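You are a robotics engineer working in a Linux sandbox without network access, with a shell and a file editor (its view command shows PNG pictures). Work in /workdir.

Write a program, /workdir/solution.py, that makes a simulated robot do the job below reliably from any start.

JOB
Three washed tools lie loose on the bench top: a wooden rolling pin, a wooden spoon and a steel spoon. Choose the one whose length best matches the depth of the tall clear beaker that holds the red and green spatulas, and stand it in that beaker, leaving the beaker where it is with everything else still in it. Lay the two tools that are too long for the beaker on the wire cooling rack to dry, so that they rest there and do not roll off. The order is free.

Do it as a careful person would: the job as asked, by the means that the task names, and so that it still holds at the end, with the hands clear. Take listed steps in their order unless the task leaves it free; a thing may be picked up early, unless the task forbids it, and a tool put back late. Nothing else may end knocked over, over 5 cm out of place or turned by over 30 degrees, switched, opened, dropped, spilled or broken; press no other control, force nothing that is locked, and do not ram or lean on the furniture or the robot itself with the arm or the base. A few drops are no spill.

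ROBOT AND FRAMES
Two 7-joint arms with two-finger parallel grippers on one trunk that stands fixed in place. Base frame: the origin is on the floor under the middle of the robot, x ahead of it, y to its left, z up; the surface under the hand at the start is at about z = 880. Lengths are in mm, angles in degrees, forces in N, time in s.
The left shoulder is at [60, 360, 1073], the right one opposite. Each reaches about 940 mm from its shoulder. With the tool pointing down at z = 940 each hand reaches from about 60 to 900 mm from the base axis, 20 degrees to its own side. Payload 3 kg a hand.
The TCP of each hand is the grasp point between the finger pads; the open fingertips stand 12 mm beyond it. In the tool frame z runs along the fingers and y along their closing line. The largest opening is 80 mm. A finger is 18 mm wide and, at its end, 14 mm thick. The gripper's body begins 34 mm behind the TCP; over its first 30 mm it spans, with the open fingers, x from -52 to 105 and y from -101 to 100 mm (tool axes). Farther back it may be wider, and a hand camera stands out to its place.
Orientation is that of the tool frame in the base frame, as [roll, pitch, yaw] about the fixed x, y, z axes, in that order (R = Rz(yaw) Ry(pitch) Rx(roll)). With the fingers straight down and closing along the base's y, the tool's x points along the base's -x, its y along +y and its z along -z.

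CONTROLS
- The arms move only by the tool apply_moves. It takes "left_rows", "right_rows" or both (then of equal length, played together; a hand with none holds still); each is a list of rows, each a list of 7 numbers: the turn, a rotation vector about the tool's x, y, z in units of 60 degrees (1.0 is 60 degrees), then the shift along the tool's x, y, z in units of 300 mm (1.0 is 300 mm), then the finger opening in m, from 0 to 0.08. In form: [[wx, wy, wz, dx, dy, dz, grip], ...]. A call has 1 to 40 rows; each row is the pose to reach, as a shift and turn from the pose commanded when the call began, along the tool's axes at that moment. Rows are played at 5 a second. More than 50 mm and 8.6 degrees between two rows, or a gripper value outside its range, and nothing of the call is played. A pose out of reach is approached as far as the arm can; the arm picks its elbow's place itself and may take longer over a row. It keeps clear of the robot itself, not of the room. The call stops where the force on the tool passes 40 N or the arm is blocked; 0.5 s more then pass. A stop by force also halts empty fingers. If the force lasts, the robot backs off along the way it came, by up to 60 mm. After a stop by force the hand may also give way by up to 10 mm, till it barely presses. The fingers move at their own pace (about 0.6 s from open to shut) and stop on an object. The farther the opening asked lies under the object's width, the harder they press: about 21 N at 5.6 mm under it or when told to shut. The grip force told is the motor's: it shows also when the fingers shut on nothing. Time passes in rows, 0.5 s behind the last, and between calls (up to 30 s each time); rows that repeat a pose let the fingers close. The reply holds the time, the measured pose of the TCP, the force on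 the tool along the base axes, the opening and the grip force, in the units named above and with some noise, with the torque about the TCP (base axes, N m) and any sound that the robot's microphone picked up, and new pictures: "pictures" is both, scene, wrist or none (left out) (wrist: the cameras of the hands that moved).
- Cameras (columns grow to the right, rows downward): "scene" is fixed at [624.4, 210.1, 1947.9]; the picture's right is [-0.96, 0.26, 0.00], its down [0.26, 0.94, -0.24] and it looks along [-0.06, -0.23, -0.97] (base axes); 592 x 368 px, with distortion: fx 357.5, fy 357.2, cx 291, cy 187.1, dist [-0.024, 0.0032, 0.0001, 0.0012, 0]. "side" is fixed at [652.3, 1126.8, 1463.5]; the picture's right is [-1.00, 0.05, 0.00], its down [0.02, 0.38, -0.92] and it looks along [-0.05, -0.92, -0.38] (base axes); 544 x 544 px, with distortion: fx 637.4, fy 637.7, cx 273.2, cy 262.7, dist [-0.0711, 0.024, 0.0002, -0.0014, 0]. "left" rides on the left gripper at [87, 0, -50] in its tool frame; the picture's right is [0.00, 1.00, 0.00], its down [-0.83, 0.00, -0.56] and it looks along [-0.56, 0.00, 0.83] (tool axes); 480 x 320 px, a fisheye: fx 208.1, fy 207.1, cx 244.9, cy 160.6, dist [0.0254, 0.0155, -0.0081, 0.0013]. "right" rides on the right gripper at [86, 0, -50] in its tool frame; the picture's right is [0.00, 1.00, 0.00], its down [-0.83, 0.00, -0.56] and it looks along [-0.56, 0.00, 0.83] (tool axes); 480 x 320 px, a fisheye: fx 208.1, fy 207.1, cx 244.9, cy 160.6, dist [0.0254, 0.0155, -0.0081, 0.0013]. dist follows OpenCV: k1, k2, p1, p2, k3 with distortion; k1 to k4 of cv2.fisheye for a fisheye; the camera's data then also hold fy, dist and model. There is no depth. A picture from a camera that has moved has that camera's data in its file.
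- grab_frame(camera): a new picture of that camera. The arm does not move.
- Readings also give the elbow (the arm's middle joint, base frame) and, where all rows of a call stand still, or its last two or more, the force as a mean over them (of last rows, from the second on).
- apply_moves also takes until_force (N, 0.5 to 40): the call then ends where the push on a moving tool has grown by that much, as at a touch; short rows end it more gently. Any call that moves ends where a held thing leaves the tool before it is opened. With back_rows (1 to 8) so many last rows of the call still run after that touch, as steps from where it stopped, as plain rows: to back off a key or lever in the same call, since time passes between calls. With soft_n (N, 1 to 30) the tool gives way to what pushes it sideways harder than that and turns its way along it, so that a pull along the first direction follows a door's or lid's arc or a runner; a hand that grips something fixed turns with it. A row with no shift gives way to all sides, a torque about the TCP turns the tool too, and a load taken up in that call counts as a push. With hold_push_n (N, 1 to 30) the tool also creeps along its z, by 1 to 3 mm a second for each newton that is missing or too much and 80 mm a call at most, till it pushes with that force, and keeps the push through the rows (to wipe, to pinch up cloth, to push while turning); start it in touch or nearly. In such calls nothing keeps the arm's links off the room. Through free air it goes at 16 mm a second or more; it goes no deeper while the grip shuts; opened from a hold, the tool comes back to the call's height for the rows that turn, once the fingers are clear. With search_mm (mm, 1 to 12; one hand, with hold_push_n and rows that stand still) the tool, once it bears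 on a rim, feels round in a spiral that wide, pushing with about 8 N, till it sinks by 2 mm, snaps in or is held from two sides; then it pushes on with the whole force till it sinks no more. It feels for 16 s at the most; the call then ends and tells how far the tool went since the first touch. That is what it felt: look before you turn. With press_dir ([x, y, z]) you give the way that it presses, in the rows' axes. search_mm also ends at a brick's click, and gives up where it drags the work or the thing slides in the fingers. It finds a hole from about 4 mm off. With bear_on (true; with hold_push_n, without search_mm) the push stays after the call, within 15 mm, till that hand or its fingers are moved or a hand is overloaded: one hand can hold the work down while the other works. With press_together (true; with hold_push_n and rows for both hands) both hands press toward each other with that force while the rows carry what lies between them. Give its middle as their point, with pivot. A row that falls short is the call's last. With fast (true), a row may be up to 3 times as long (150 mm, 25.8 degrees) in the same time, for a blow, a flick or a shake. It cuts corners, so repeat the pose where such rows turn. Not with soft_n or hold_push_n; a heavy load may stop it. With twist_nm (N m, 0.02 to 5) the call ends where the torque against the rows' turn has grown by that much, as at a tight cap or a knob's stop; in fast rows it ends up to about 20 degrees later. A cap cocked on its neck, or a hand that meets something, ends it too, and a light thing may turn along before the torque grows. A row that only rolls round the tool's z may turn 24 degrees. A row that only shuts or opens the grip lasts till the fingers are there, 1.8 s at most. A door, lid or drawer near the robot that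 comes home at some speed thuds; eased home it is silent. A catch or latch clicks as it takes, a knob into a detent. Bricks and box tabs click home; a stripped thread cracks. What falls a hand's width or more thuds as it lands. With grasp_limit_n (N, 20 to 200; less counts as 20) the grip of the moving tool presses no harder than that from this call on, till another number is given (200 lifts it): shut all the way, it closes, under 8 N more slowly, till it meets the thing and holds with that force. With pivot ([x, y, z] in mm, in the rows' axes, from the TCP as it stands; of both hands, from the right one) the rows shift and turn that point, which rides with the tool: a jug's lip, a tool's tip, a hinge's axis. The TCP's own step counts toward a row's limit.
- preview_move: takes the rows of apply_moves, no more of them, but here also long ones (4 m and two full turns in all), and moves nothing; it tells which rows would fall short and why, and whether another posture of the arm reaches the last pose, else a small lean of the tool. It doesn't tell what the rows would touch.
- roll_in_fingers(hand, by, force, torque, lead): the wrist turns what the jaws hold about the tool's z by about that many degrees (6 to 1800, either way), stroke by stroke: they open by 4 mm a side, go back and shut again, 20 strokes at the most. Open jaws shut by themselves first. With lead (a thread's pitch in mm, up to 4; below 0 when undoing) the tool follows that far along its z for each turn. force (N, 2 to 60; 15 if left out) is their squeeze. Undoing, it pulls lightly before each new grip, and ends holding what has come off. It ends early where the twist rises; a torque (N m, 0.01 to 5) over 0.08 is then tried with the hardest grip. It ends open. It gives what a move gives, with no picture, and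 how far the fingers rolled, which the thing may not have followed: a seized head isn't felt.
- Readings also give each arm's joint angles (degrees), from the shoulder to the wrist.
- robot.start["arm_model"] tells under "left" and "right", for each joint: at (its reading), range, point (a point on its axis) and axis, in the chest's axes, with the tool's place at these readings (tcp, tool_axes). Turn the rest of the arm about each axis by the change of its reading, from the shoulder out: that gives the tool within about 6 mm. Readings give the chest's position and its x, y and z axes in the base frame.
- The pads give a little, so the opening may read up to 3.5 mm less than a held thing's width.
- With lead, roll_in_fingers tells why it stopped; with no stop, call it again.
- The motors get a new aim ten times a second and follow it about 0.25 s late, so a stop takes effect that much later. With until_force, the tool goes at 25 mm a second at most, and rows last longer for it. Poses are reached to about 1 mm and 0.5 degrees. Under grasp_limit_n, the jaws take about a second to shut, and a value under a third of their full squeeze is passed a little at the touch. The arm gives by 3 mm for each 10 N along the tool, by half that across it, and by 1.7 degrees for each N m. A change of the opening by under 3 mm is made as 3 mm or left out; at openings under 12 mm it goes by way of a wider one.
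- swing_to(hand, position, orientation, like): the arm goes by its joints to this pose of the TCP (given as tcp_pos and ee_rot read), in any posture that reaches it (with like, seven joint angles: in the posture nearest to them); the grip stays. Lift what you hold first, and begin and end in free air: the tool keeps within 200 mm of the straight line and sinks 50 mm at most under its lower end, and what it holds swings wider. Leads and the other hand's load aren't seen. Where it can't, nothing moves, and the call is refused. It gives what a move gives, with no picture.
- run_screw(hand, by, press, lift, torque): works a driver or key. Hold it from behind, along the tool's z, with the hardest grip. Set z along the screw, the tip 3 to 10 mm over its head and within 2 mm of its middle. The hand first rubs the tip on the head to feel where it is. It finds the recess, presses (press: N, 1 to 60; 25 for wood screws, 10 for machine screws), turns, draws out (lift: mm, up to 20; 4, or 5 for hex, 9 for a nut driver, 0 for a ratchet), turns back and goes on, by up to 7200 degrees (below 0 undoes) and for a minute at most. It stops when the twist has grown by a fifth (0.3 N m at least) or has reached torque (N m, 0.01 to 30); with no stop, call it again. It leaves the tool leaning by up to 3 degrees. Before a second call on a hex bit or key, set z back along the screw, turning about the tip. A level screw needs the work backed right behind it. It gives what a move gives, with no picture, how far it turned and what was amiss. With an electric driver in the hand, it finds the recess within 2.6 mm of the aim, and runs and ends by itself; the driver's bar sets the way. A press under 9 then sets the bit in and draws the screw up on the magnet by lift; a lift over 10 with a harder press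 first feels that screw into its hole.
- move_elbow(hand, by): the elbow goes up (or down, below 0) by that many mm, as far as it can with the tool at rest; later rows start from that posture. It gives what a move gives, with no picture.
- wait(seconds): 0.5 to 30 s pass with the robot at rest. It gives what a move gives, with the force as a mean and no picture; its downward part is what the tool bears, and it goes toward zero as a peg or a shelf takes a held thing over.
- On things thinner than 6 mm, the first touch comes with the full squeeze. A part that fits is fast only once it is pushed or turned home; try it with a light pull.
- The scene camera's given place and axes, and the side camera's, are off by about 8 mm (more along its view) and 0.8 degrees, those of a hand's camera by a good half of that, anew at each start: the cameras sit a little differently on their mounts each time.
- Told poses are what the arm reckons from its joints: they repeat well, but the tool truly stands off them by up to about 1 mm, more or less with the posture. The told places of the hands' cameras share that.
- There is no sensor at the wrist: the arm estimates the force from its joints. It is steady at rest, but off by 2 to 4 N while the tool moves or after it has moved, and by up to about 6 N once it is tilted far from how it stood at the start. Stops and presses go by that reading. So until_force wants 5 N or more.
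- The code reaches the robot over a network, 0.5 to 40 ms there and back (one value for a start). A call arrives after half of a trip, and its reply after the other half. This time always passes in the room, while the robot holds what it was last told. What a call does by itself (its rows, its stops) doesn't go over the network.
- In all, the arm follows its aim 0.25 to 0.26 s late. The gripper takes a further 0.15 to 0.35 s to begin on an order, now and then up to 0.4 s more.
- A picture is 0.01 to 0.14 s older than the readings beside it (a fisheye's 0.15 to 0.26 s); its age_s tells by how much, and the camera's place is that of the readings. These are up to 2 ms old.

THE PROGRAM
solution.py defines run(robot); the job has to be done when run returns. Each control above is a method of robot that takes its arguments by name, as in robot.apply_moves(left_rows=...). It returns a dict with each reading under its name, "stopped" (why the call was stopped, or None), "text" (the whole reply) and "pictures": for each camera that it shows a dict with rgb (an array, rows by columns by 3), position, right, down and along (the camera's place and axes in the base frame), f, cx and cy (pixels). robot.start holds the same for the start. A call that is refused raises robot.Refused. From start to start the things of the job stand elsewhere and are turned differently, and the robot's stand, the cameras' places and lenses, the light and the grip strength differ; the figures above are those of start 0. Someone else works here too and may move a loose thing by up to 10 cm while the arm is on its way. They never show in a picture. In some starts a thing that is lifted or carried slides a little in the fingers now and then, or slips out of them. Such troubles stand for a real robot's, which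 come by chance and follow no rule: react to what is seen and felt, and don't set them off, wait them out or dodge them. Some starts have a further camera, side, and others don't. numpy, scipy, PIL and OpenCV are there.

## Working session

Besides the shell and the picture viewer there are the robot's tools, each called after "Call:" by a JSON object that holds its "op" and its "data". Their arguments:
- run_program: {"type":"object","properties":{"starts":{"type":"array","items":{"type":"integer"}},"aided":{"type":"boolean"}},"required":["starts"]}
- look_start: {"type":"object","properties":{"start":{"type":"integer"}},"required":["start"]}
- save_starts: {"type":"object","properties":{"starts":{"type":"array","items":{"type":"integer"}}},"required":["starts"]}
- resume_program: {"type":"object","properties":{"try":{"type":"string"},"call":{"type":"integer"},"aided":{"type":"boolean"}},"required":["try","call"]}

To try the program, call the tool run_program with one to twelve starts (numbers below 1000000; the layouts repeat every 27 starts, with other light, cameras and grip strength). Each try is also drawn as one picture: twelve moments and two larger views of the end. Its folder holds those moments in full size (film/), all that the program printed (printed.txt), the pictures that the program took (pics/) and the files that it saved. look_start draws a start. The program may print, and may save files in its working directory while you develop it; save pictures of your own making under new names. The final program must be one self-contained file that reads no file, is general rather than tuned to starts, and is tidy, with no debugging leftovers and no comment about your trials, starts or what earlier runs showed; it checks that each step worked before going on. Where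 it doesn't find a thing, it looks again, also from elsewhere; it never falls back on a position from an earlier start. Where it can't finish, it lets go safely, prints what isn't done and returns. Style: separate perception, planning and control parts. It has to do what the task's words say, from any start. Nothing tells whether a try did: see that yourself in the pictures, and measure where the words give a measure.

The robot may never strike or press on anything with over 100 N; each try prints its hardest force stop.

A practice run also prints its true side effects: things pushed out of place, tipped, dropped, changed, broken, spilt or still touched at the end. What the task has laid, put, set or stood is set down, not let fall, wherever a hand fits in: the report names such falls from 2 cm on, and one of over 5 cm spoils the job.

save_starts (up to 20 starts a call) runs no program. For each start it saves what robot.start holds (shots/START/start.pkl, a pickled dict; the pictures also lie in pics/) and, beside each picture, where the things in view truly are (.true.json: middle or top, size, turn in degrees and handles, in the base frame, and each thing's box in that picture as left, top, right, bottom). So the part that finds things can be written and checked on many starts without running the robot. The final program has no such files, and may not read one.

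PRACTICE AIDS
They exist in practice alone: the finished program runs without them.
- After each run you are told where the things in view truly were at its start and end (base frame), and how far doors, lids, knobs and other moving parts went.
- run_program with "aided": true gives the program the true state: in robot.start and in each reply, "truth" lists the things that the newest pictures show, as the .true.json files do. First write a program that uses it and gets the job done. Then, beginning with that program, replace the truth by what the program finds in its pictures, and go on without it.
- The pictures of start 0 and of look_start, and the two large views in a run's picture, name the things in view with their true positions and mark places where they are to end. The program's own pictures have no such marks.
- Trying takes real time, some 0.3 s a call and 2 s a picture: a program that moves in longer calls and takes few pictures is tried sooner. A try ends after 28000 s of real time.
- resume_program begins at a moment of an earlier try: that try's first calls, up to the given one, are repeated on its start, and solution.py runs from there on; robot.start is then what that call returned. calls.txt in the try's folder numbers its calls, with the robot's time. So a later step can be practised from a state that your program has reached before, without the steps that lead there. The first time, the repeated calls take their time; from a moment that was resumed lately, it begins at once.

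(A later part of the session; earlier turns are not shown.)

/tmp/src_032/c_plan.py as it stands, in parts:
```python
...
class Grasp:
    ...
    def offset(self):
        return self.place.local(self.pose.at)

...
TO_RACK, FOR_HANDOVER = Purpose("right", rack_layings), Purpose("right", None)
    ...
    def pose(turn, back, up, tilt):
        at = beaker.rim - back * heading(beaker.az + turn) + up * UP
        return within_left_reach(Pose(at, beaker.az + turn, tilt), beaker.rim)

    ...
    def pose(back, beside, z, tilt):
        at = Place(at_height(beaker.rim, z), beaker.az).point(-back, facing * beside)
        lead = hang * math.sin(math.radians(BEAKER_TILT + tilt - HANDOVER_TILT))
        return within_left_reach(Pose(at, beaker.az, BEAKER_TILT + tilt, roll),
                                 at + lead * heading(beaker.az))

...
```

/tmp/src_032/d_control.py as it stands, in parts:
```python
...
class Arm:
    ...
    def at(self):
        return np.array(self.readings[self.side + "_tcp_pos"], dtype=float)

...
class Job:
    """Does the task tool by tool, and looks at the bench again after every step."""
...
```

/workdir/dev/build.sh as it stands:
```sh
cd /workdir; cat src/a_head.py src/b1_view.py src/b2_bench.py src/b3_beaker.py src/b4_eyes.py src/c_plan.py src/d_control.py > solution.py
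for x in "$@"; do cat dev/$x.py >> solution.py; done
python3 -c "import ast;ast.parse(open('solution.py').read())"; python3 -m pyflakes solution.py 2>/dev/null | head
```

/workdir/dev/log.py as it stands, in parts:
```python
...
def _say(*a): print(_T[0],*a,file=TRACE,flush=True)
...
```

Call:
{"op": "run_program", "data": {"starts": [124,125,126,127,128,129,130,131,132,133,134,135]}}

```text
start 124: the program ran to its end; ended at 281 s after 154 calls; force stops 0; side effects: none; picture: runs/032_start124/film.png
truly, at the start (base frame, mm): spoon middle [450.0, 5.0, 889.0], turned -90.0 degrees; beaker top [890.0, 303.0, 884.0], turned -90.0 degrees; rolling pin middle [455.0, -303.0, 908.0], turned -90.0 degrees; rack top [679.0, -294.0, 898.0], turned -73.0 degrees; wooden spoon middle [258.0, -177.0, 888.0], turned 102.0 degrees; raw croissant middle [476.0, 214.0, 907.0]; raw croissant middle [686.0, 198.0, 908.0]; raw croissant middle [573.0, 321.0, 908.0]; cooling rack middle [679.0, -294.0, 889.0], turned -73.0 degrees; large baking tray middle [487.0, 339.0, 893.0], turned 1.0 degrees; stiff baking liner middle [487.0, 339.0, 882.0], turned 1.0 degrees; raw croissant middle [410.0, 344.0, 909.0]; raw croissant middle [503.0, 460.0, 907.0]; spatula middle [866.0, 335.0, 1008.0], turned -60.0 degrees; raw croissant middle [665.0, 464.0, 911.0]; spatula middle [911.0, 270.0, 1008.0], turned 122.0 degrees
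truly, at the end (base frame, mm): spoon middle [866.0, 298.0, 975.0], turned -19.0 degrees; beaker top [890.0, 303.0, 884.0], turned -90.0 degrees; rolling pin middle [689.0, -286.0, 926.0], turned -73.0 degrees; rack top [679.0, -294.0, 898.0], turned -73.0 degrees; wooden spoon middle [597.0, -314.0, 906.0], turned 107.0 degrees; cooling rack middle [679.0, -294.0, 889.0], turned -73.0 degrees; raw croissant middle [573.0, 321.0, 908.0]; raw croissant middle [503.0, 460.0, 907.0]; raw croissant middle [476.0, 214.0, 907.0]; large baking tray middle [487.0, 339.0, 893.0], turned 1.0 degrees; raw croissant middle [410.0, 344.0, 909.0]; stiff baking liner middle [487.0, 339.0, 882.0], turned 1.0 degrees; raw croissant middle [665.0, 464.0, 911.0]; raw croissant middle [686.0, 198.0, 908.0]; spatula middle [866.0, 335.0, 1008.0], turned -60.0 degrees
truly, parts that move: oven temperature dial turns from 0 (shut) to 260 (open) degrees: 0 at the start, 0 to 0 on the way, 0 at the end

start 125: the program ran to its end; ended at 459 s after 252 calls; force stops 0; side effects: none; picture: runs/032_start125/film.png
truly, at the start (base frame, mm): spoon middle [311.0, 53.0, 889.0], turned 11.0 degrees; beaker top [890.0, 303.0, 884.0], turned -90.0 degrees; rolling pin middle [523.0, -403.0, 908.0], turned 175.0 degrees; rack top [839.0, -133.0, 898.0], turned -92.0 degrees; wooden spoon middle [388.0, -180.0, 888.0], turned -21.0 degrees; raw croissant middle [476.0, 214.0, 907.0]; raw croissant middle [573.0, 321.0, 908.0]; raw croissant middle [410.0, 344.0, 909.0]; large baking tray middle [487.0, 339.0, 893.0], turned 1.0 degrees; stiff baking liner middle [487.0, 339.0, 882.0], turned 1.0 degrees; raw croissant middle [686.0, 198.0, 908.0]; raw croissant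 middle [503.0, 460.0, 907.0]; raw croissant middle [665.0, 464.0, 911.0]; raw croissant middle [292.0, 488.0, 908.0]
truly, at the end (base frame, mm): spoon middle [867.0, 304.0, 975.0], turned -42.0 degrees; beaker top [890.0, 303.0, 884.0], turned -90.0 degrees; rolling pin middle [860.0, -135.0, 926.0], turned -92.0 degrees; rack top [839.0, -133.0, 898.0], turned -92.0 degrees; wooden spoon middle [758.0, -133.0, 906.0], turned -92.0 degrees; raw croissant middle [573.0, 321.0, 908.0]; cooling rack middle [839.0, -133.0, 889.0], turned -92.0 degrees; raw croissant middle [476.0, 214.0, 907.0]; large baking tray middle [487.0, 339.0, 893.0], turned 1.0 degrees; raw croissant middle [503.0, 460.0, 907.0]; raw croissant middle [410.0, 344.0, 909.0]; stiff baking liner middle [487.0, 339.0, 882.0], turned 1.0 degrees; raw croissant middle [686.0, 198.0, 908.0]; raw croissant middle [665.0, 464.0, 911.0]; spatula middle [866.0, 335.0, 1008.0], turned -60.0 degrees
truly, parts that move: oven temperature dial turns from 0 (shut) to 260 (open) degrees: 0 at the start, 0 to 0 on the way, 0 at the end
Setback: the steel spoon is not where it seemed to be

start 126: the program ran to its end; ended at 1251 s after 662 calls; force stops 0; side effects: none; picture: runs/032_start126/film.png
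truly, at the start (base frame, mm): spoon middle [526.0, -3.0, 889.0], turned 48.0 degrees; beaker top [890.0, 303.0, 884.0], turned -90.0 degrees; rolling pin middle [510.0, -336.0, 908.0], turned -89.0 degrees; rack top [755.0, -312.0, 898.0], turned 89.0 degrees; wooden spoon middle [295.0, -210.0, 888.0], turned -85.0 degrees; raw croissant middle [686.0, 198.0, 908.0]; raw croissant middle [476.0, 214.0, 907.0]; raw croissant middle [573.0, 321.0, 908.0]; cooling rack middle [755.0, -312.0, 889.0], turned 89.0 degrees; spatula middle [911.0, 270.0, 1008.0], turned 122.0 degrees; spatula middle [866.0, 335.0, 1008.0], turned -60.0 degrees; tool beaker middle [890.0, 303.0, 966.0], turned -90.0 degrees; large baking tray middle [487.0, 339.0, 893.0], turned 1.0 degrees; stiff baking liner middle [487.0, 339.0, 882.0], turned 1.0 degrees; bowl scraper middle [891.0, 302.0, 938.0], turned 32.0 degrees; raw croissant middle [410.0, 344.0, 909.0]
truly, at the end (base frame, mm): spoon middle [865.0, 292.0, 976.0], turned -1.0 degrees; beaker top [890.0, 303.0, 884.0], turned -90.0 degrees; rolling pin middle [766.0, -309.0, 926.0], turned -90.0 degrees; rack top [755.0, -312.0, 898.0], turned 89.0 degrees; wooden spoon middle [669.0, -314.0, 906.0], turned -91.0 degrees; raw croissant middle [573.0, 321.0, 908.0]; cooling rack middle [755.0, -312.0, 889.0], turned 89.0 degrees; raw croissant middle [503.0, 460.0, 907.0]; large baking tray middle [487.0, 339.0, 893.0], turned 1.0 degrees; raw croissant middle [476.0, 214.0, 907.0]; raw croissant middle [410.0, 344.0, 909.0]; stiff baking liner middle [487.0, 339.0, 882.0], turned 1.0 degrees; raw croissant middle [665.0, 464.0, 911.0]; raw croissant middle [686.0, 198.0, 908.0]; spatula middle [866.0, 335.0, 1008.0],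 turned -60.0 degrees
Setback: the steel spoon is not where it seemed to be
Setback: stopped in row 5 (right hand): the held thing left the tool; the commanded pose is now the measured one
Setback: stopped in row 5 (left hand): the held thing left the tool; the commanded pose is now the measured one
Setback: the fingers did not shut on the steel spoon
Setback: stopped in row 6 (right hand): the held thing left the tool; the commanded pose is now the measured one
Setback: stopped in row 12 (left hand): the held thing left the tool; the commanded pose is now the measured one
Setback: stopped in row 4 (right hand): the held thing left the tool; the commanded pose is now the measured one
Setback: stopped in row 5 (right hand): the held thing left the tool; the commanded pose is now the measured one
Setback: it found no way there; nothing moved
Setback: stopped in row 4 (right hand): the held thing left the tool; the commanded pose is now the measured one

start 127: the program ran to its end; ended at 326 s after 197 calls; force stops 0; side effects: none; picture: runs/032_start127/film.png
truly, at the start (base frame, mm): spoon middle [287.0, -28.0, 889.0], turned 54.0 degrees; beaker top [890.0, 353.0, 884.0], turned -90.0 degrees; rolling pin middle [366.0, -288.0, 908.0], turned -179.0 degrees; rack top [850.0, -112.0, 898.0], turned 93.0 degrees; wooden spoon middle [472.0, -5.0, 888.0], turned 104.0 degrees; raw croissant middle [686.0, 248.0, 908.0]; raw croissant middle [476.0, 264.0, 907.0]; raw croissant middle [573.0, 371.0, 908.0]; large baking tray middle [486.0, 389.0, 893.0], turned 1.0 degrees; stiff baking liner middle [486.0, 389.0, 882.0], turned 1.0 degrees; spatula middle [866.0, 385.0, 1008.0], turned -60.0 degrees; spatula middle [911.0, 320.0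, 1008.0], turned 122.0 degrees; raw croissant middle [410.0, 395.0, 909.0]; tool beaker middle [890.0, 353.0, 966.0], turned -90.0 degrees; bowl scraper middle [891.0, 352.0, 938.0], turned 32.0 degrees; raw croissant middle [664.0, 514.0, 911.0]
truly, at the end (base frame, mm): spoon middle [868.0, 357.0, 974.0], turned -49.0 degrees; beaker top [890.0, 353.0, 884.0], turned -90.0 degrees; rolling pin middle [846.0, -111.0, 926.0], turned -87.0 degrees; rack top [850.0, -112.0, 898.0], turned 93.0 degrees; wooden spoon middle [773.0, -115.0, 906.0], turned 93.0 degrees; raw croissant middle [573.0, 371.0, 908.0]; cooling rack middle [850.0, -112.0, 889.0], turned 93.0 degrees; raw croissant middle [476.0, 264.0, 907.0]; raw croissant middle [503.0, 510.0, 907.0]; large baking tray middle [486.0, 389.0, 893.0], turned 1.0 degrees; raw croissant middle [410.0, 395.0, 909.0]; stiff baking liner middle [486.0, 389.0, 882.0], turned 1.0 degrees; raw croissant middle [664.0, 514.0, 911.0]; raw croissant middle [686.0, 248.0, 908.0]; spatula middle [866.0, 385.0, 1008.0], turned -60.0 degrees
truly, parts that move: oven temperature dial turns from 0 (shut) to 260 (open) degrees: 0 at the start, 0 to 0 on the way, 0 at the end

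start 128: the program ran to its end; ended at 820 s after 383 calls; force stops 0; side effects: none; picture: runs/032_start128/film.png
truly, at the start (base frame, mm): spoon middle [450.0, 155.0, 889.0], turned -90.0 degrees; beaker top [890.0, 453.0, 884.0], turned -90.0 degrees; rolling pin middle [595.0, -242.0, 908.0], turned -178.0 degrees; rack top [723.0, -20.0, 898.0], turned 176.0 degrees; wooden spoon middle [291.0, -41.0, 888.0], turned -124.0 degrees; raw croissant middle [686.0, 348.0, 908.0]; raw croissant middle [573.0, 471.0, 908.0]; raw croissant middle [476.0, 364.0, 907.0]; large baking tray middle [487.0, 489.0, 893.0], turned 1.0 degrees; stiff baking liner middle [487.0, 489.0, 882.0], turned 1.0 degrees; spatula middle [866.0, 485.0, 1008.0], turned -60.0 degrees; raw croissant middle [410.0, 494.0, 909.0]; spatula middle [911.0, 420.0, 1008.0], turned 122.0 degrees; tool beaker middle [890.0, 453.0, 966.0], turned -90.0 degrees; raw croissant middle [665.0, 614.0, 911.0]; raw croissant middle [503.0, 610.0, 907.0]
truly, at the end (base frame, mm): spoon middle [869.0, 433.0, 977.0], turned 34.0 degrees; beaker top [890.0, 453.0, 884.0], turned -90.0 degrees; rolling pin middle [722.0, -8.0, 926.0], turned 175.0 degrees; rack top [723.0, -20.0, 898.0], turned 176.0 degrees; wooden spoon middle [714.0, -95.0, 906.0], turned 175.0 degrees; cooling rack middle [723.0, -20.0, 889.0], turned 176.0 degrees; raw croissant middle [573.0, 471.0, 908.0]; raw croissant middle [503.0, 610.0, 907.0]; raw croissant middle [476.0, 364.0, 907.0]; large baking tray middle [487.0, 489.0, 893.0], turned 1.0 degrees; raw croissant middle [410.0, 494.0, 909.0]; stiff baking liner middle [487.0, 489.0, 882.0], turned 1.0 degrees; raw croissant middle [665.0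, 614.0, 911.0]; raw croissant middle [686.0, 348.0, 908.0]; spatula middle [866.0, 485.0, 1008.0], turned -59.0 degrees
Setback: stopped in row 4 (right hand): the held thing left the tool; the commanded pose is now the measured one
Setback: stopped in row 13 (left hand): the held thing left the tool; the commanded pose is now the measured one
Setback: stopped in row 5 (left hand): the held thing left the tool; the commanded pose is now the measured one
Setback: stopped in row 7 (right hand): the held thing left the tool; the commanded pose is now the measured one

start 129: the program ran to its end; ended at 328 s after 192 calls; force stops 0; side effects: none; picture: runs/032_start129/film.png
truly, at the start (base frame, mm): spoon middle [449.0, -54.0, 889.0], turned -118.0 degrees; beaker top [890.0, 253.0, 884.0], turned -90.0 degrees; rolling pin middle [462.0, -392.0, 908.0], turned 85.0 degrees; rack top [794.0, -233.0, 898.0], turned 110.0 degrees; wooden spoon middle [284.0, -163.0, 888.0], turned -102.0 degrees; raw croissant middle [476.0, 164.0, 907.0]; raw croissant middle [573.0, 271.0, 908.0]; raw croissant middle [686.0, 148.0, 908.0]; raw croissant middle [410.0, 295.0, 909.0]; large baking tray middle [486.0, 289.0, 893.0], turned 1.0 degrees; stiff baking liner middle [486.0, 289.0, 882.0], turned 1.0 degrees; cooling rack middle [794.0, -233.0, 889.0], turned 110.0 degrees; raw croissant middle [503.0, 410.0, 907.0]; raw croissant middle [664.0, 414.0, 911.0]; spatula middle [866.0, 285.0, 1008.0], turned -60.0 degrees
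truly, at the end (base frame, mm): spoon middle [867.0, 234.0, 977.0], turned 38.0 degrees; beaker top [890.0, 253.0, 884.0], turned -90.0 degrees; rolling pin middle [801.0, -225.0, 926.0], turned 110.0 degrees; rack top [794.0, -233.0, 898.0], turned 110.0 degrees; wooden spoon middle [712.0, -262.0, 906.0], turned -70.0 degrees; cooling rack middle [794.0, -233.0, 889.0], turned 110.0 degrees; raw croissant middle [573.0, 271.0, 908.0]; raw croissant middle [503.0, 410.0, 907.0]; large baking tray middle [486.0, 289.0, 893.0], turned 1.0 degrees; raw croissant middle [410.0, 295.0, 909.0]; raw croissant middle [476.0, 164.0, 907.0]; stiff baking liner middle [486.0, 289.0, 882.0], turned 1.0 degrees; raw croissant middle [664.0, 414.0, 911.0]; raw croissant middle [686.0, 148.0, 908.0]; spatula middle [866.0, 285.0, 1008.0], turned -60.0 degrees
truly, parts that move: oven temperature dial turns from 0 (shut) to 260 (open) degrees: 0 at the start, 0 to 0 on the way, 0 at the end
Setback: stopped in row 6 (right hand): the held thing left the tool; the commanded pose is now the measured one

start 130: the program ran to its end; ended at 544 s after 345 calls; force stops 0; side effects: none; picture: runs/032_start130/film.png
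truly, at the start (base frame, mm): spoon middle [550.0, -33.0, 889.0], turned 16.0 degrees; beaker top [890.0, 253.0, 884.0], turned -90.0 degrees; rolling pin middle [545.0, -372.0, 908.0], turned 90.0 degrees; rack top [726.0, -298.0, 898.0], turned -88.0 degrees; wooden spoon middle [370.0, -164.0, 888.0], turned 83.0 degrees; raw croissant middle [476.0, 164.0, 907.0]; raw croissant middle [573.0, 271.0, 908.0]; raw croissant middle [686.0, 148.0, 908.0]; large baking tray middle [486.0, 289.0, 893.0], turned 1.0 degrees; stiff baking liner middle [486.0, 289.0, 882.0], turned 1.0 degrees; raw croissant middle [410.0, 295.0, 909.0]; raw croissant middle [503.0, 410.0, 907.0]; cooling rack middle [726.0, -298.0, 889.0], turned -88.0 degrees; raw croissant middle [664.0, 414.0, 911.0]; spatula middle [866.0, 285.0, 1008.0], turned -60.0 degrees; spatula middle [911.0, 220.0, 1008.0], turned 122.0 degrees
truly, at the end (base frame, mm): spoon middle [869.0, 232.0, 977.0], turned 41.0 degrees; beaker top [890.0, 253.0, 884.0], turned -90.0 degrees; rolling pin middle [739.0, -293.0, 926.0], turned 92.0 degrees; rack top [726.0, -298.0, 898.0], turned -88.0 degrees; wooden spoon middle [650.0, -301.0, 906.0], turned -88.0 degrees; cooling rack middle [726.0, -298.0, 889.0], turned -88.0 degrees; raw croissant middle [573.0, 271.0, 908.0]; raw croissant middle [476.0, 164.0, 907.0]; large baking tray middle [486.0, 289.0, 893.0], turned 1.0 degrees; raw croissant middle [503.0, 410.0, 907.0]; raw croissant middle [410.0, 295.0, 909.0]; stiff baking liner middle [486.0, 289.0, 882.0], turned 1.0 degrees; raw croissant middle [686.0, 148.0, 908.0]; raw croissant middle [664.0, 414.0, 911.0]; spatula middle [866.0, 285.0, 1008.0], turned -60.0 degrees
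truly, parts that move: oven temperature dial turns from 0 (shut) to 260 (open) degrees: 0 at the start, 0 to 0 on the way, 0 at the end
Setback: stopped in row 7 (right hand): the held thing left the tool; the commanded pose is now the measured one

start 131: the program ran to its end; ended at 329 s after 187 calls; force stops 0; side effects: none; picture: runs/032_start131/film.png
truly, at the start (base frame, mm): spoon middle [500.0, 5.0, 889.0], turned -90.0 degrees; beaker top [940.0, 303.0, 884.0], turned -90.0 degrees; rolling pin middle [312.0, -296.0, 908.0], turned -88.0 degrees; rack top [794.0, -115.0, 898.0], turned 155.0 degrees; wooden spoon middle [450.0, -62.0, 888.0], turned -90.0 degrees; raw croissant middle [736.0, 198.0, 908.0]; raw croissant middle [623.0, 321.0, 908.0]; raw croissant middle [526.0, 214.0, 907.0]; large baking tray middle [536.0, 339.0, 893.0], turned 1.0 degrees; stiff baking liner middle [536.0, 339.0, 882.0], turned 1.0 degrees; raw croissant middle [460.0, 345.0, 909.0]; spatula middle [916.0, 335.0, 1008.0], turned -60.0 degrees; spatula middle [961.0, 270.0, 1008.0], turned 122.0 degrees; raw croissant middle [714.0, 464.0, 911.0]; raw croissant middle [553.0, 460.0, 907.0]; tool beaker middle [940.0, 303.0, 966.0], turned -90.0 degrees
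truly, at the end (base frame, mm): spoon middle [917.0, 305.0, 975.0], turned -41.0 degrees; beaker top [940.0, 303.0, 884.0], turned -90.0 degrees; rolling pin middle [795.0, -100.0, 926.0], turned -25.0 degrees; rack top [794.0, -115.0, 898.0], turned 155.0 degrees; wooden spoon middle [757.0, -187.0, 906.0], turned -25.0 degrees; cooling rack middle [794.0, -115.0, 889.0], turned 155.0 degrees; raw croissant middle [623.0, 321.0, 908.0]; raw croissant middle [460.0, 345.0, 909.0]; raw croissant middle [526.0, 214.0, 907.0]; large baking tray middle [536.0, 339.0, 893.0], turned 1.0 degrees; raw croissant middle [553.0, 460.0, 907.0]; stiff baking liner middle [536.0, 339.0, 882.0], turned 1.0 degrees; raw croissant middle [714.0, 464.0, 911.0]; raw croissant middle [736.0, 198.0, 908.0]
truly, parts that move: oven temperature dial turns from 0 (shut) to 260 (open) degrees: 0 at the start, 0 to 0 on the way, 0 at the end

start 132: the program ran to its end; ended at 303 s after 204 calls; force stops 0; side effects: none; picture: runs/032_start132/film.png
truly, at the start (base frame, mm): spoon middle [575.0, -135.0, 889.0], turned -92.0 degrees; beaker top [890.0, 253.0, 884.0], turned -90.0 degrees; rolling pin middle [523.0, -454.0, 908.0], turned 168.0 degrees; rack top [790.0, -170.0, 898.0], turned -90.0 degrees; wooden spoon middle [315.0, -141.0, 888.0], turned 122.0 degrees; raw croissant middle [686.0, 148.0, 908.0]; raw croissant middle [573.0, 271.0, 908.0]; raw croissant middle [476.0, 164.0, 907.0]; spatula middle [866.0, 285.0, 1008.0], turned -60.0 degrees; large baking tray middle [487.0, 289.0, 893.0], turned 1.0 degrees; spatula middle [911.0, 220.0, 1008.0], turned 122.0 degrees; stiff baking liner middle [487.0, 289.0, 882.0], turned 1.0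 degrees; tool beaker middle [890.0, 253.0, 966.0], turned -90.0 degrees; raw croissant middle [410.0, 294.0, 909.0]; raw croissant middle [665.0, 414.0, 911.0]; bowl scraper middle [891.0, 252.0, 938.0], turned 32.0 degrees
truly, at the end (base frame, mm): spoon middle [867.0, 252.0, 975.0], turned -28.0 degrees; beaker top [890.0, 253.0, 884.0], turned -90.0 degrees; rolling pin middle [800.0, -170.0, 926.0], turned -90.0 degrees; rack top [790.0, -170.0, 898.0], turned -90.0 degrees; wooden spoon middle [704.0, -167.0, 906.0], turned 90.0 degrees; cooling rack middle [790.0, -170.0, 889.0], turned -90.0 degrees; raw croissant middle [573.0, 271.0, 908.0]; raw croissant middle [503.0, 410.0, 907.0]; large baking tray middle [487.0, 289.0, 893.0], turned 1.0 degrees; raw croissant middle [476.0, 164.0, 907.0]; raw croissant middle [410.0, 294.0, 909.0]; stiff baking liner middle [487.0, 289.0, 882.0], turned 1.0 degrees; raw croissant middle [665.0, 414.0, 911.0]; raw croissant middle [686.0, 148.0, 908.0]; spatula middle [866.0, 285.0, 1008.0], turned -60.0 degrees
truly, parts that move: oven temperature dial turns from 0 (shut) to 260 (open) degrees: 0 at the start, 0 to 0 on the way, 0 at the end
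Setback: stopped in row 3 (right hand): the held thing left the tool; the commanded pose is now the measured one

start 133: the program ran to its end; ended at 331 s after 192 calls; force stops 0; side effects: none; picture: runs/032_start133/film.png
truly, at the start (base frame, mm): spoon middle [443.0, 50.0, 889.0], turned -11.0 degrees; beaker top [940.0, 303.0, 884.0], turned -90.0 degrees; rolling pin middle [317.0, -252.0, 908.0], turned -105.0 degrees; rack top [840.0, -120.0, 898.0], turned -90.0 degrees; wooden spoon middle [629.0, -191.0, 888.0], turned -107.0 degrees; raw croissant middle [526.0, 214.0, 907.0]; raw croissant middle [623.0, 321.0, 908.0]; raw croissant middle [736.0, 198.0, 908.0]; raw croissant middle [460.0, 345.0, 909.0]; large baking tray middle [536.0, 339.0, 893.0], turned 1.0 degrees; stiff baking liner middle [536.0, 339.0, 882.0], turned 1.0 degrees; raw croissant middle [553.0, 460.0, 907.0]; raw croissant middle [714.0, 464.0, 911.0]; spatula middle [916.0, 335.0, 1008.0], turned -60.0 degrees
truly, at the end (base frame, mm): spoon middle [919.0, 286.0, 977.0], turned 29.0 degrees; beaker top [940.0, 303.0, 884.0], turned -90.0 degrees; rolling pin middle [848.0, -120.0, 926.0], turned -91.0 degrees; rack top [840.0, -120.0, 898.0], turned -90.0 degrees; wooden spoon middle [758.0, -121.0, 906.0], turned -90.0 degrees; raw croissant middle [623.0, 321.0, 908.0]; cooling rack middle [840.0, -120.0, 889.0], turned -90.0 degrees; raw croissant middle [460.0, 345.0, 909.0]; raw croissant middle [526.0, 214.0, 907.0]; raw croissant middle [553.0, 460.0, 907.0]; large baking tray middle [536.0, 339.0, 893.0], turned 1.0 degrees; stiff baking liner middle [536.0, 339.0, 882.0], turned 1.0 degrees; raw croissant middle [714.0, 464.0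, 911.0]; raw croissant middle [736.0, 198.0, 908.0]
truly, parts that move: oven temperature dial turns from 0 (shut) to 260 (open) degrees: 0 at the start, 0 to 0 on the way, 0 at the end

start 134: the program ran to its end; ended at 306 s after 170 calls; force stops 0; side effects: none; picture: runs/032_start134/film.png
truly, at the start (base frame, mm): spoon middle [542.0, -74.0, 889.0], turned -88.0 degrees; beaker top [890.0, 253.0, 884.0], turned -90.0 degrees; rolling pin middle [455.0, -353.0, 908.0], turned -90.0 degrees; rack top [821.0, -244.0, 898.0], turned 93.0 degrees; wooden spoon middle [367.0, -311.0, 888.0], turned -93.0 degrees; raw croissant middle [476.0, 164.0, 907.0]; raw croissant middle [686.0, 148.0, 908.0]; raw croissant middle [573.0, 271.0, 908.0]; large baking tray middle [486.0, 289.0, 893.0], turned 1.0 degrees; raw croissant middle [410.0, 295.0, 909.0]; stiff baking liner middle [486.0, 289.0, 882.0], turned 1.0 degrees; cooling rack middle [821.0, -244.0, 889.0], turned 93.0 degrees
truly, at the end (base frame, mm): spoon middle [869.0, 232.0, 977.0], turned 40.0 degrees; beaker top [890.0, 253.0, 884.0], turned -90.0 degrees; rolling pin middle [837.0, -243.0, 926.0], turned -86.0 degrees; rack top [821.0, -244.0, 898.0], turned 93.0 degrees; wooden spoon middle [749.0, -250.0, 906.0], turned -87.0 degrees; raw croissant middle [573.0, 271.0, 908.0]; cooling rack middle [821.0, -244.0, 889.0], turned 93.0 degrees; raw croissant middle [503.0, 410.0, 907.0]; raw croissant middle [476.0, 164.0, 907.0]; large baking tray middle [486.0, 289.0, 893.0], turned 1.0 degrees; raw croissant middle [410.0, 295.0, 909.0]; stiff baking liner middle [486.0, 289.0, 882.0], turned 1.0 degrees; raw croissant middle [664.0, 414.0, 911.0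]; raw croissant middle [686.0, 148.0, 908.0]; spatula middle [866.0, 285.0, 1008.0], turned -60.0 degrees
Setback: stopped in row 2 (right hand): the held thing left the tool; the commanded pose is now the measured one

start 135: the program ran to its end; ended at 309 s after 186 calls; force stops 0; side effects: none; picture: runs/032_start135/film.png
truly, at the start (base frame, mm): spoon middle [450.0, -45.0, 889.0], turned -90.0 degrees; beaker top [890.0, 253.0, 884.0], turned -90.0 degrees; rolling pin middle [492.0, -436.0, 908.0], turned -9.0 degrees; rack top [739.0, -159.0, 898.0], turned -20.0 degrees; wooden spoon middle [343.0, -118.0, 888.0], turned -98.0 degrees; raw croissant middle [686.0, 148.0, 908.0]; raw croissant middle [476.0, 164.0, 907.0]; raw croissant middle [573.0, 271.0, 908.0]; large baking tray middle [486.0, 289.0, 893.0], turned 1.0 degrees; stiff baking liner middle [486.0, 289.0, 882.0], turned 1.0 degrees; spatula middle [866.0, 285.0, 1008.0], turned -60.0 degrees; spatula middle [911.0, 220.0, 1008.0], turned 122.0 degrees; cooling rack middle [739.0, -159.0, 889.0], turned -20.0 degrees; raw croissant middle [410.0, 295.0, 909.0]; tool beaker middle [890.0, 253.0, 966.0], turned -90.0 degrees; bowl scraper middle [891.0, 252.0, 938.0], turned 32.0 degrees
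truly, at the end (base frame, mm): spoon middle [868.0, 231.0, 977.0], turned 43.0 degrees; beaker top [890.0, 253.0, 884.0], turned -90.0 degrees; rolling pin middle [738.0, -148.0, 926.0], turned -21.0 degrees; rack top [739.0, -159.0, 898.0], turned -20.0 degrees; wooden spoon middle [700.0, -239.0, 906.0], turned 160.0 degrees; cooling rack middle [739.0, -159.0, 889.0], turned -20.0 degrees; raw croissant middle [573.0, 271.0, 908.0]; raw croissant middle [503.0, 410.0, 907.0]; raw croissant middle [476.0, 164.0, 907.0]; large baking tray middle [486.0, 289.0, 893.0], turned 1.0 degrees; raw croissant middle [410.0, 295.0, 909.0]; stiff baking liner middle [486.0, 289.0, 882.0], turned 1.0 degrees; raw croissant middle [664.0, 414.0, 911.0]; raw croissant middle [686.0, 148.0, 908.0]; spatula middle [866.0, 285.0, 1008.0], turned -60.0 degrees
truly, parts that move: oven temperature dial turns from 0 (shut) to 260 (open) degrees: 0 at the start, 0 to 0 on the way, 0 at the end
Setback: the steel spoon is not where it seemed to be
```

View /workdir/runs/032_start126/film.png

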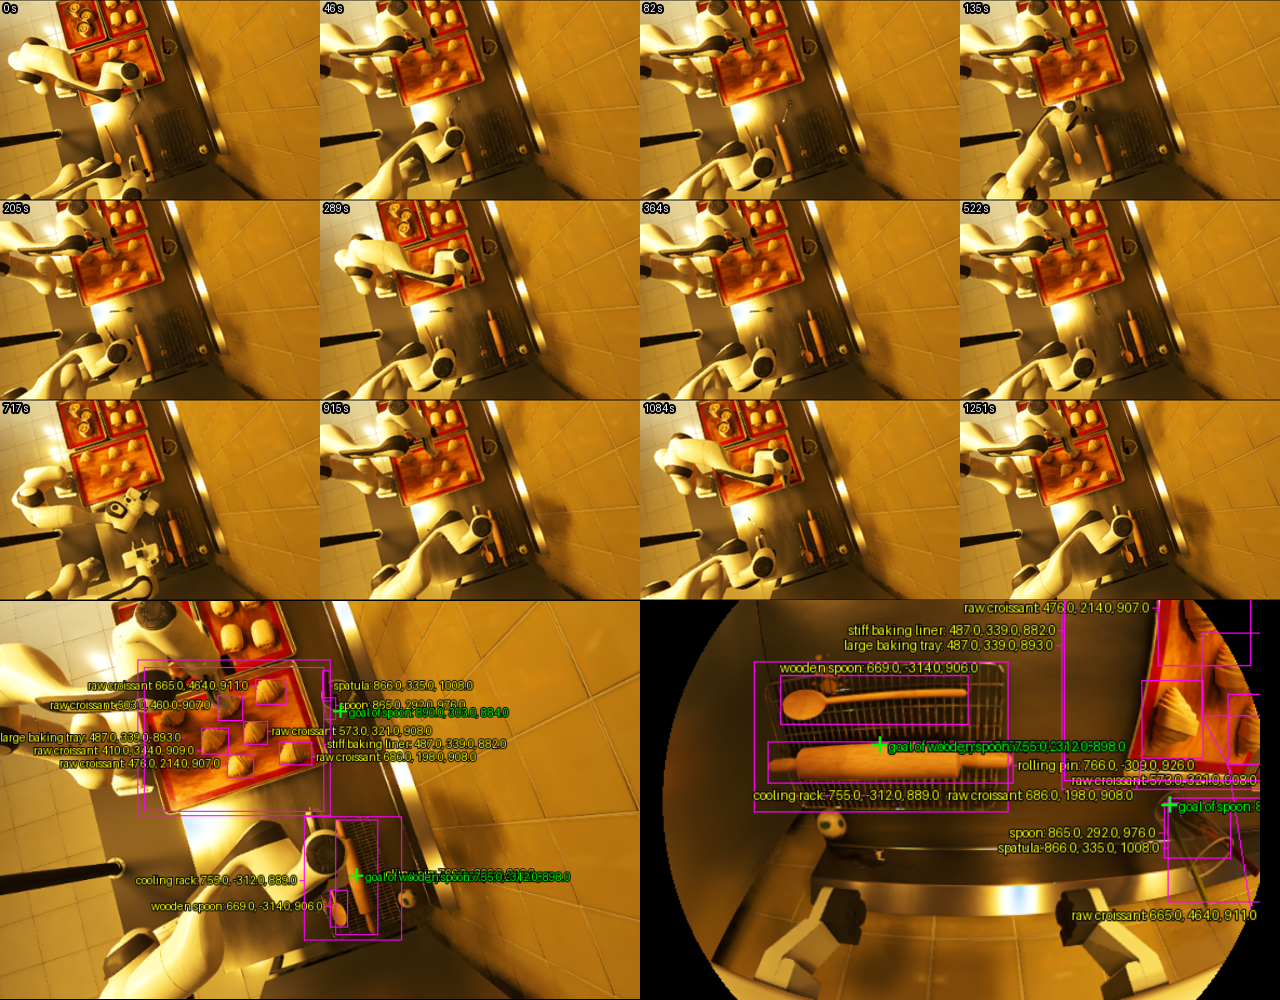

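```bash
cd /workdir; ls runs/032_start126; head -c 1500 runs/032_start126/calls.txt; echo; for s in 126 128 129 130 132 134; do echo == $s; grep -n -i 'left the tool\|refus\|no way' runs/032_start$s/calls.txt | cut -c1-220; done
```

```text
calls.txt
film
film.png
pics
printed.txt
solution.py
1 2.4 s apply_moves
2 2.4 s grab_frame
3 4.3 s apply_moves
4 4.4 s grab_frame
5 6.0 s apply_moves
6 6.0 s grab_frame
7 8.1 s apply_moves
8 8.2 s grab_frame
9 9.9 s apply_moves
10 9.9 s grab_frame
11 11.4 s apply_moves
12 11.4 s grab_frame
13 12.9 s apply_moves
14 13.0 s grab_frame
15 14.5 s apply_moves
16 16.8 s apply_moves
17 19.1 s apply_moves
18 19.1 s grab_frame
19 20.5 s apply_moves
20 20.5 s grab_frame
21 22.1 s apply_moves
22 22.1 s grab_frame
23 24.0 s apply_moves
24 26.2 s apply_moves
25 26.2 s grab_frame
26 26.2 s grab_frame
27 29.3 s apply_moves
28 29.3 s grab_frame
29 45.6 s apply_moves
30 45.6 s grab_frame
31 53.9 s preview_move
32 53.9 s preview_move
33 53.9 s preview_move
34 54.0 s preview_move
35 54.5 s preview_move
36 54.6 s preview_move
37 54.7 s preview_move
38 57.0 s apply_moves
39 57.0 s grab_frame
40 57.7 s preview_move
41 57.8 s preview_move
42 59.1 s apply_moves
43 59.1 s grab_frame
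44 61.4 s apply_moves
45 61.9 s preview_move
46 62.0 s preview_move
47 62.0 s preview_move
48 63.1 s apply_moves
49 63.1 s grab_frame
50 64.2 s preview_move
51 65.4 s apply_moves
52 65.4 s grab_frame
53 66.3 s preview_move
54 67.3 s apply_moves
55 67.3 s grab_frame
56 70.3 s apply_moves
57 71.3 s apply_moves
58 73.6 s apply_moves
59 74.5 s apply_moves
60 76.7 s apply_moves
61 76.7 s grab_frame
62 78.1 s apply_moves
63 78.1 s grab_frame
64 79.8 s apply_moves
65 79.8 s grab_frame
66 81.7 s apply_moves
67 83.3 s apply_moves
68 83.3 s grab_frame
69 83.3 s grab_frame
70 86.0 s a
== 126
== 128
== 129
== 130
== 132
== 134
```

```bash
cd /workdir && cat > dev/spy.py <<'E'


_pk=Job.pick
def _pick(s,tool,purposes):
    g=_pk(s,tool,purposes); t=TRUTH.get(_KEY[tool],{})
    _say('PICK',tool.name,g.side,'H' if g.purpose==FOR_HANDOVER else '-','along %.0f'%g.offset[0],'z %.0f'%g.pose.at[2],'tilt',g.pose.tilt,'roll %.0f'%g.pose.roll,'w',s.arms[g.side].width,'T',t.get('centre'),t.get('yaw'),t.get('tilt'))
    return g
Job.pick=_pick
E
sh dev/build.sh log spy
```

```text
(no output)
```

Call:
{"op": "run_program", "data": {"starts": [126], "aided": true}}

```text
start 126: the program ran to its end; ended at 716 s after 367 calls; force stops 0; side effects: none; picture: runs/033_start126/film.png
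truly, at the start (base frame, mm): spoon middle [526.0, -3.0, 889.0], turned 48.0 degrees; beaker top [890.0, 303.0, 884.0], turned -90.0 degrees; rolling pin middle [510.0, -336.0, 908.0], turned -89.0 degrees; rack top [755.0, -312.0, 898.0], turned 89.0 degrees; wooden spoon middle [295.0, -210.0, 888.0], turned -85.0 degrees; raw croissant middle [686.0, 198.0, 908.0]; raw croissant middle [476.0, 214.0, 907.0]; raw croissant middle [573.0, 321.0, 908.0]; cooling rack middle [755.0, -312.0, 889.0], turned 89.0 degrees; spatula middle [911.0, 270.0, 1008.0], turned 122.0 degrees; spatula middle [866.0, 335.0, 1008.0], turned -60.0 degrees; tool beaker middle [890.0, 303.0, 966.0], turned -90.0 degrees; large baking tray middle [487.0, 339.0, 893.0], turned 1.0 degrees; stiff baking liner middle [487.0, 339.0, 882.0], turned 1.0 degrees; bowl scraper middle [891.0, 302.0, 938.0], turned 32.0 degrees; raw croissant middle [410.0, 344.0, 909.0]
truly, at the end (base frame, mm): spoon middle [867.0, 303.0, 975.0], turned -35.0 degrees; beaker top [890.0, 303.0, 884.0], turned -90.0 degrees; rolling pin middle [765.0, -310.0, 926.0], turned -90.0 degrees; rack top [755.0, -312.0, 898.0], turned 89.0 degrees; wooden spoon middle [670.0, -312.0, 906.0], turned -90.0 degrees; raw croissant middle [573.0, 321.0, 908.0]; cooling rack middle [755.0, -312.0, 889.0], turned 89.0 degrees; raw croissant middle [503.0, 460.0, 907.0]; large baking tray middle [487.0, 339.0, 893.0], turned 1.0 degrees; raw croissant middle [476.0, 214.0, 907.0]; raw croissant middle [410.0, 344.0, 909.0]; stiff baking liner middle [487.0, 339.0, 882.0], turned 1.0 degrees; raw croissant middle [665.0, 464.0, 911.0]; raw croissant middle [686.0, 198.0, 908.0]; spatula middle [866.0, 335.0, 1008.0],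 turned -60.0 degrees
truly, parts that move: oven temperature dial turns from 0 (shut) to 260 (open) degrees: 0 at the start, 0 to 0 on the way, 0 at the end
Setback: 157.5 lower_into_beaker the held thing left the tool
Setback: 289.3 hand_over the held thing left the tool
Setback: 471.7 follow the held thing left the tool
time 716.3
```

```bash
cd /workdir && cp /tmp/solution_032.py solution.py; grep -E 'PICK|left the tool| G [lr] 0.0|E dropped| S r \[52' runs/033_start126/trace.txt | sed 's/, /,/g; s/ q \[[^]]*\]//; s/; the comm.*//; s/stopped in row//' | cut -c1-170
```

```text
63.4 G r 0.0 w 5.8
63.4 PICK steel spoon right - along 6 z 894 tilt 0.0 roll 0 w 5.8 T [526.0,-3.0,889.0] 48.0 0
126.2 G r 0.0 w 5.4
126.2 PICK steel spoon right H along 6 z 894 tilt 0.0 roll 0 w 5.4 T [439.0,5.0,889.0] -11.0 0
141.0 S r [520,-116,1080] [7,2,-2,138,94,87,-140] w 5.4
150.4 G l 0.0 w 2.5
157.5 M lower_into_beaker l [859,270,1251] 36 63 0 e [-212,-248,-116] F [0,-2,-1] w 0.0  11 (left hand): the held thing left the tool
280.9 G r 0.0 w 5.8
280.9 PICK steel spoon right H along 6 z 894 tilt 0.0 roll 0 w 5.8 T [534.0,34.0,889.0] -13.0 17
289.3 M hand_over r [543,33,970] 166 0 0 e [0,0,-5] F [0,-1,-2] w 0.0  6 (right hand): the held thing left the tool
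374.9 G r 0.0 w 55.1
374.9 PICK rolling pin right - along 0 z 906 tilt 0.0 roll 0 w 55.1 T [510.0,-336.0,908.0] -89.0 0
466.8 G r 0.0 w 10.4
466.8 PICK wooden spoon right - along -45 z 898 tilt -0.1044745214622188 roll 8 w 10.4 T [295.0,-210.0,888.0] -85.0 0
471.7 M follow r [440,-186,903] 95 0 8 e [-84,13,2] F [-2,-1,-1] w 0.0  6 (right hand): the held thing left the tool
549.3 G r 0.0 w 9.7
549.3 PICK wooden spoon right - along 15 z 898 tilt -0.1044745214622188 roll 8 w 9.7 T [351.0,-219.0,888.0] -86.0 0
641.5 G r 0.0 w 5.4
641.5 PICK steel spoon right H along 5 z 895 tilt -10.0 roll 0 w 5.4 T [521.0,38.0,889.0] -12.0 14
656.0 S r [520,-116,1080] [12,-2,-4,137,88,78,-134] w 5.4
665.2 G l 0.0 w 2.5
```

```bash
cd /workdir && cmp solution.py runs/032_start124/solution.py && echo identical; awk 'length>100' solution.py | wc -l; grep -n -i 'open(\|pickle\|truth\|TODO\|debug' solution.py | head; grep -n 'print(' solution.py; grep -c 'left the tool' runs/032_start*/printed.txt
```

```text
identical
0
1680:                print(f"Setback: {trouble}")
1993:                print(f"Setback: {trouble}")
2046:        print(f"Not done: the {tool.name} is not known to be in its place.")
runs/032_start124/printed.txt:0
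runs/032_start125/printed.txt:0
runs/032_start126/printed.txt:7
runs/032_start127/printed.txt:0
runs/032_start128/printed.txt:4
runs/032_start129/printed.txt:1
runs/032_start130/printed.txt:1
runs/032_start131/printed.txt:0
runs/032_start132/printed.txt:1
runs/032_start133/printed.txt:0
runs/032_start134/printed.txt:1
runs/032_start135/printed.txt:0
```

Call:
{"op": "run_program", "data": {"starts": [136]}}

```text
start 136: the program ran to its end; ended at 310 s after 197 calls; force stops 0; side effects: none; picture: runs/034_start136/film.png
truly, at the start (base frame, mm): spoon middle [340.0, -125.0, 889.0], turned 91.0 degrees; beaker top [890.0, 203.0, 884.0], turned -90.0 degrees; rolling pin middle [415.0, -410.0, 908.0], turned 6.0 degrees; rack top [790.0, -220.0, 898.0], turned -90.0 degrees; wooden spoon middle [388.0, -288.0, 888.0], turned 177.0 degrees; raw croissant middle [686.0, 98.0, 908.0]; raw croissant middle [573.0, 221.0, 908.0]; raw croissant middle [476.0, 114.0, 907.0]; spatula middle [866.0, 235.0, 1008.0], turned -60.0 degrees; spatula middle [911.0, 170.0, 1008.0], turned 122.0 degrees; large baking tray middle [486.0, 239.0, 893.0], turned 1.0 degrees; tool beaker middle [890.0, 203.0, 966.0], turned -90.0 degrees; stiff baking liner middle [486.0, 239.0, 882.0], turned 1.0 degrees; bowl scraper middle [891.0, 202.0, 938.0], turned 32.0 degrees; raw croissant middle [410.0, 245.0, 909.0]; raw croissant middle [664.0, 364.0, 911.0]
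truly, at the end (base frame, mm): spoon middle [867.0, 203.0, 975.0], turned -30.0 degrees; beaker top [890.0, 203.0, 884.0], turned -90.0 degrees; rolling pin middle [797.0, -216.0, 926.0], turned 89.0 degrees; rack top [790.0, -220.0, 898.0], turned -90.0 degrees; wooden spoon middle [697.0, -219.0, 906.0], turned -91.0 degrees; cooling rack middle [790.0, -220.0, 889.0], turned -90.0 degrees; raw croissant middle [573.0, 221.0, 908.0]; raw croissant middle [503.0, 360.0, 907.0]; raw croissant middle [476.0, 114.0, 907.0]; large baking tray middle [486.0, 239.0, 893.0], turned 1.0 degrees; raw croissant middle [410.0, 245.0, 909.0]; stiff baking liner middle [486.0, 239.0, 882.0], turned 1.0 degrees; raw croissant middle [664.0, 364.0, 911.0]; raw croissant middle [686.0, 98.0, 908.0]; spatula middle [866.0, 235.0, 1008.0], turned -59.0 degrees
truly, parts that move: oven temperature dial turns from 0 (shut) to 260 (open) degrees: 0 at the start, 0 to 0 on the way, 0 at the end
```

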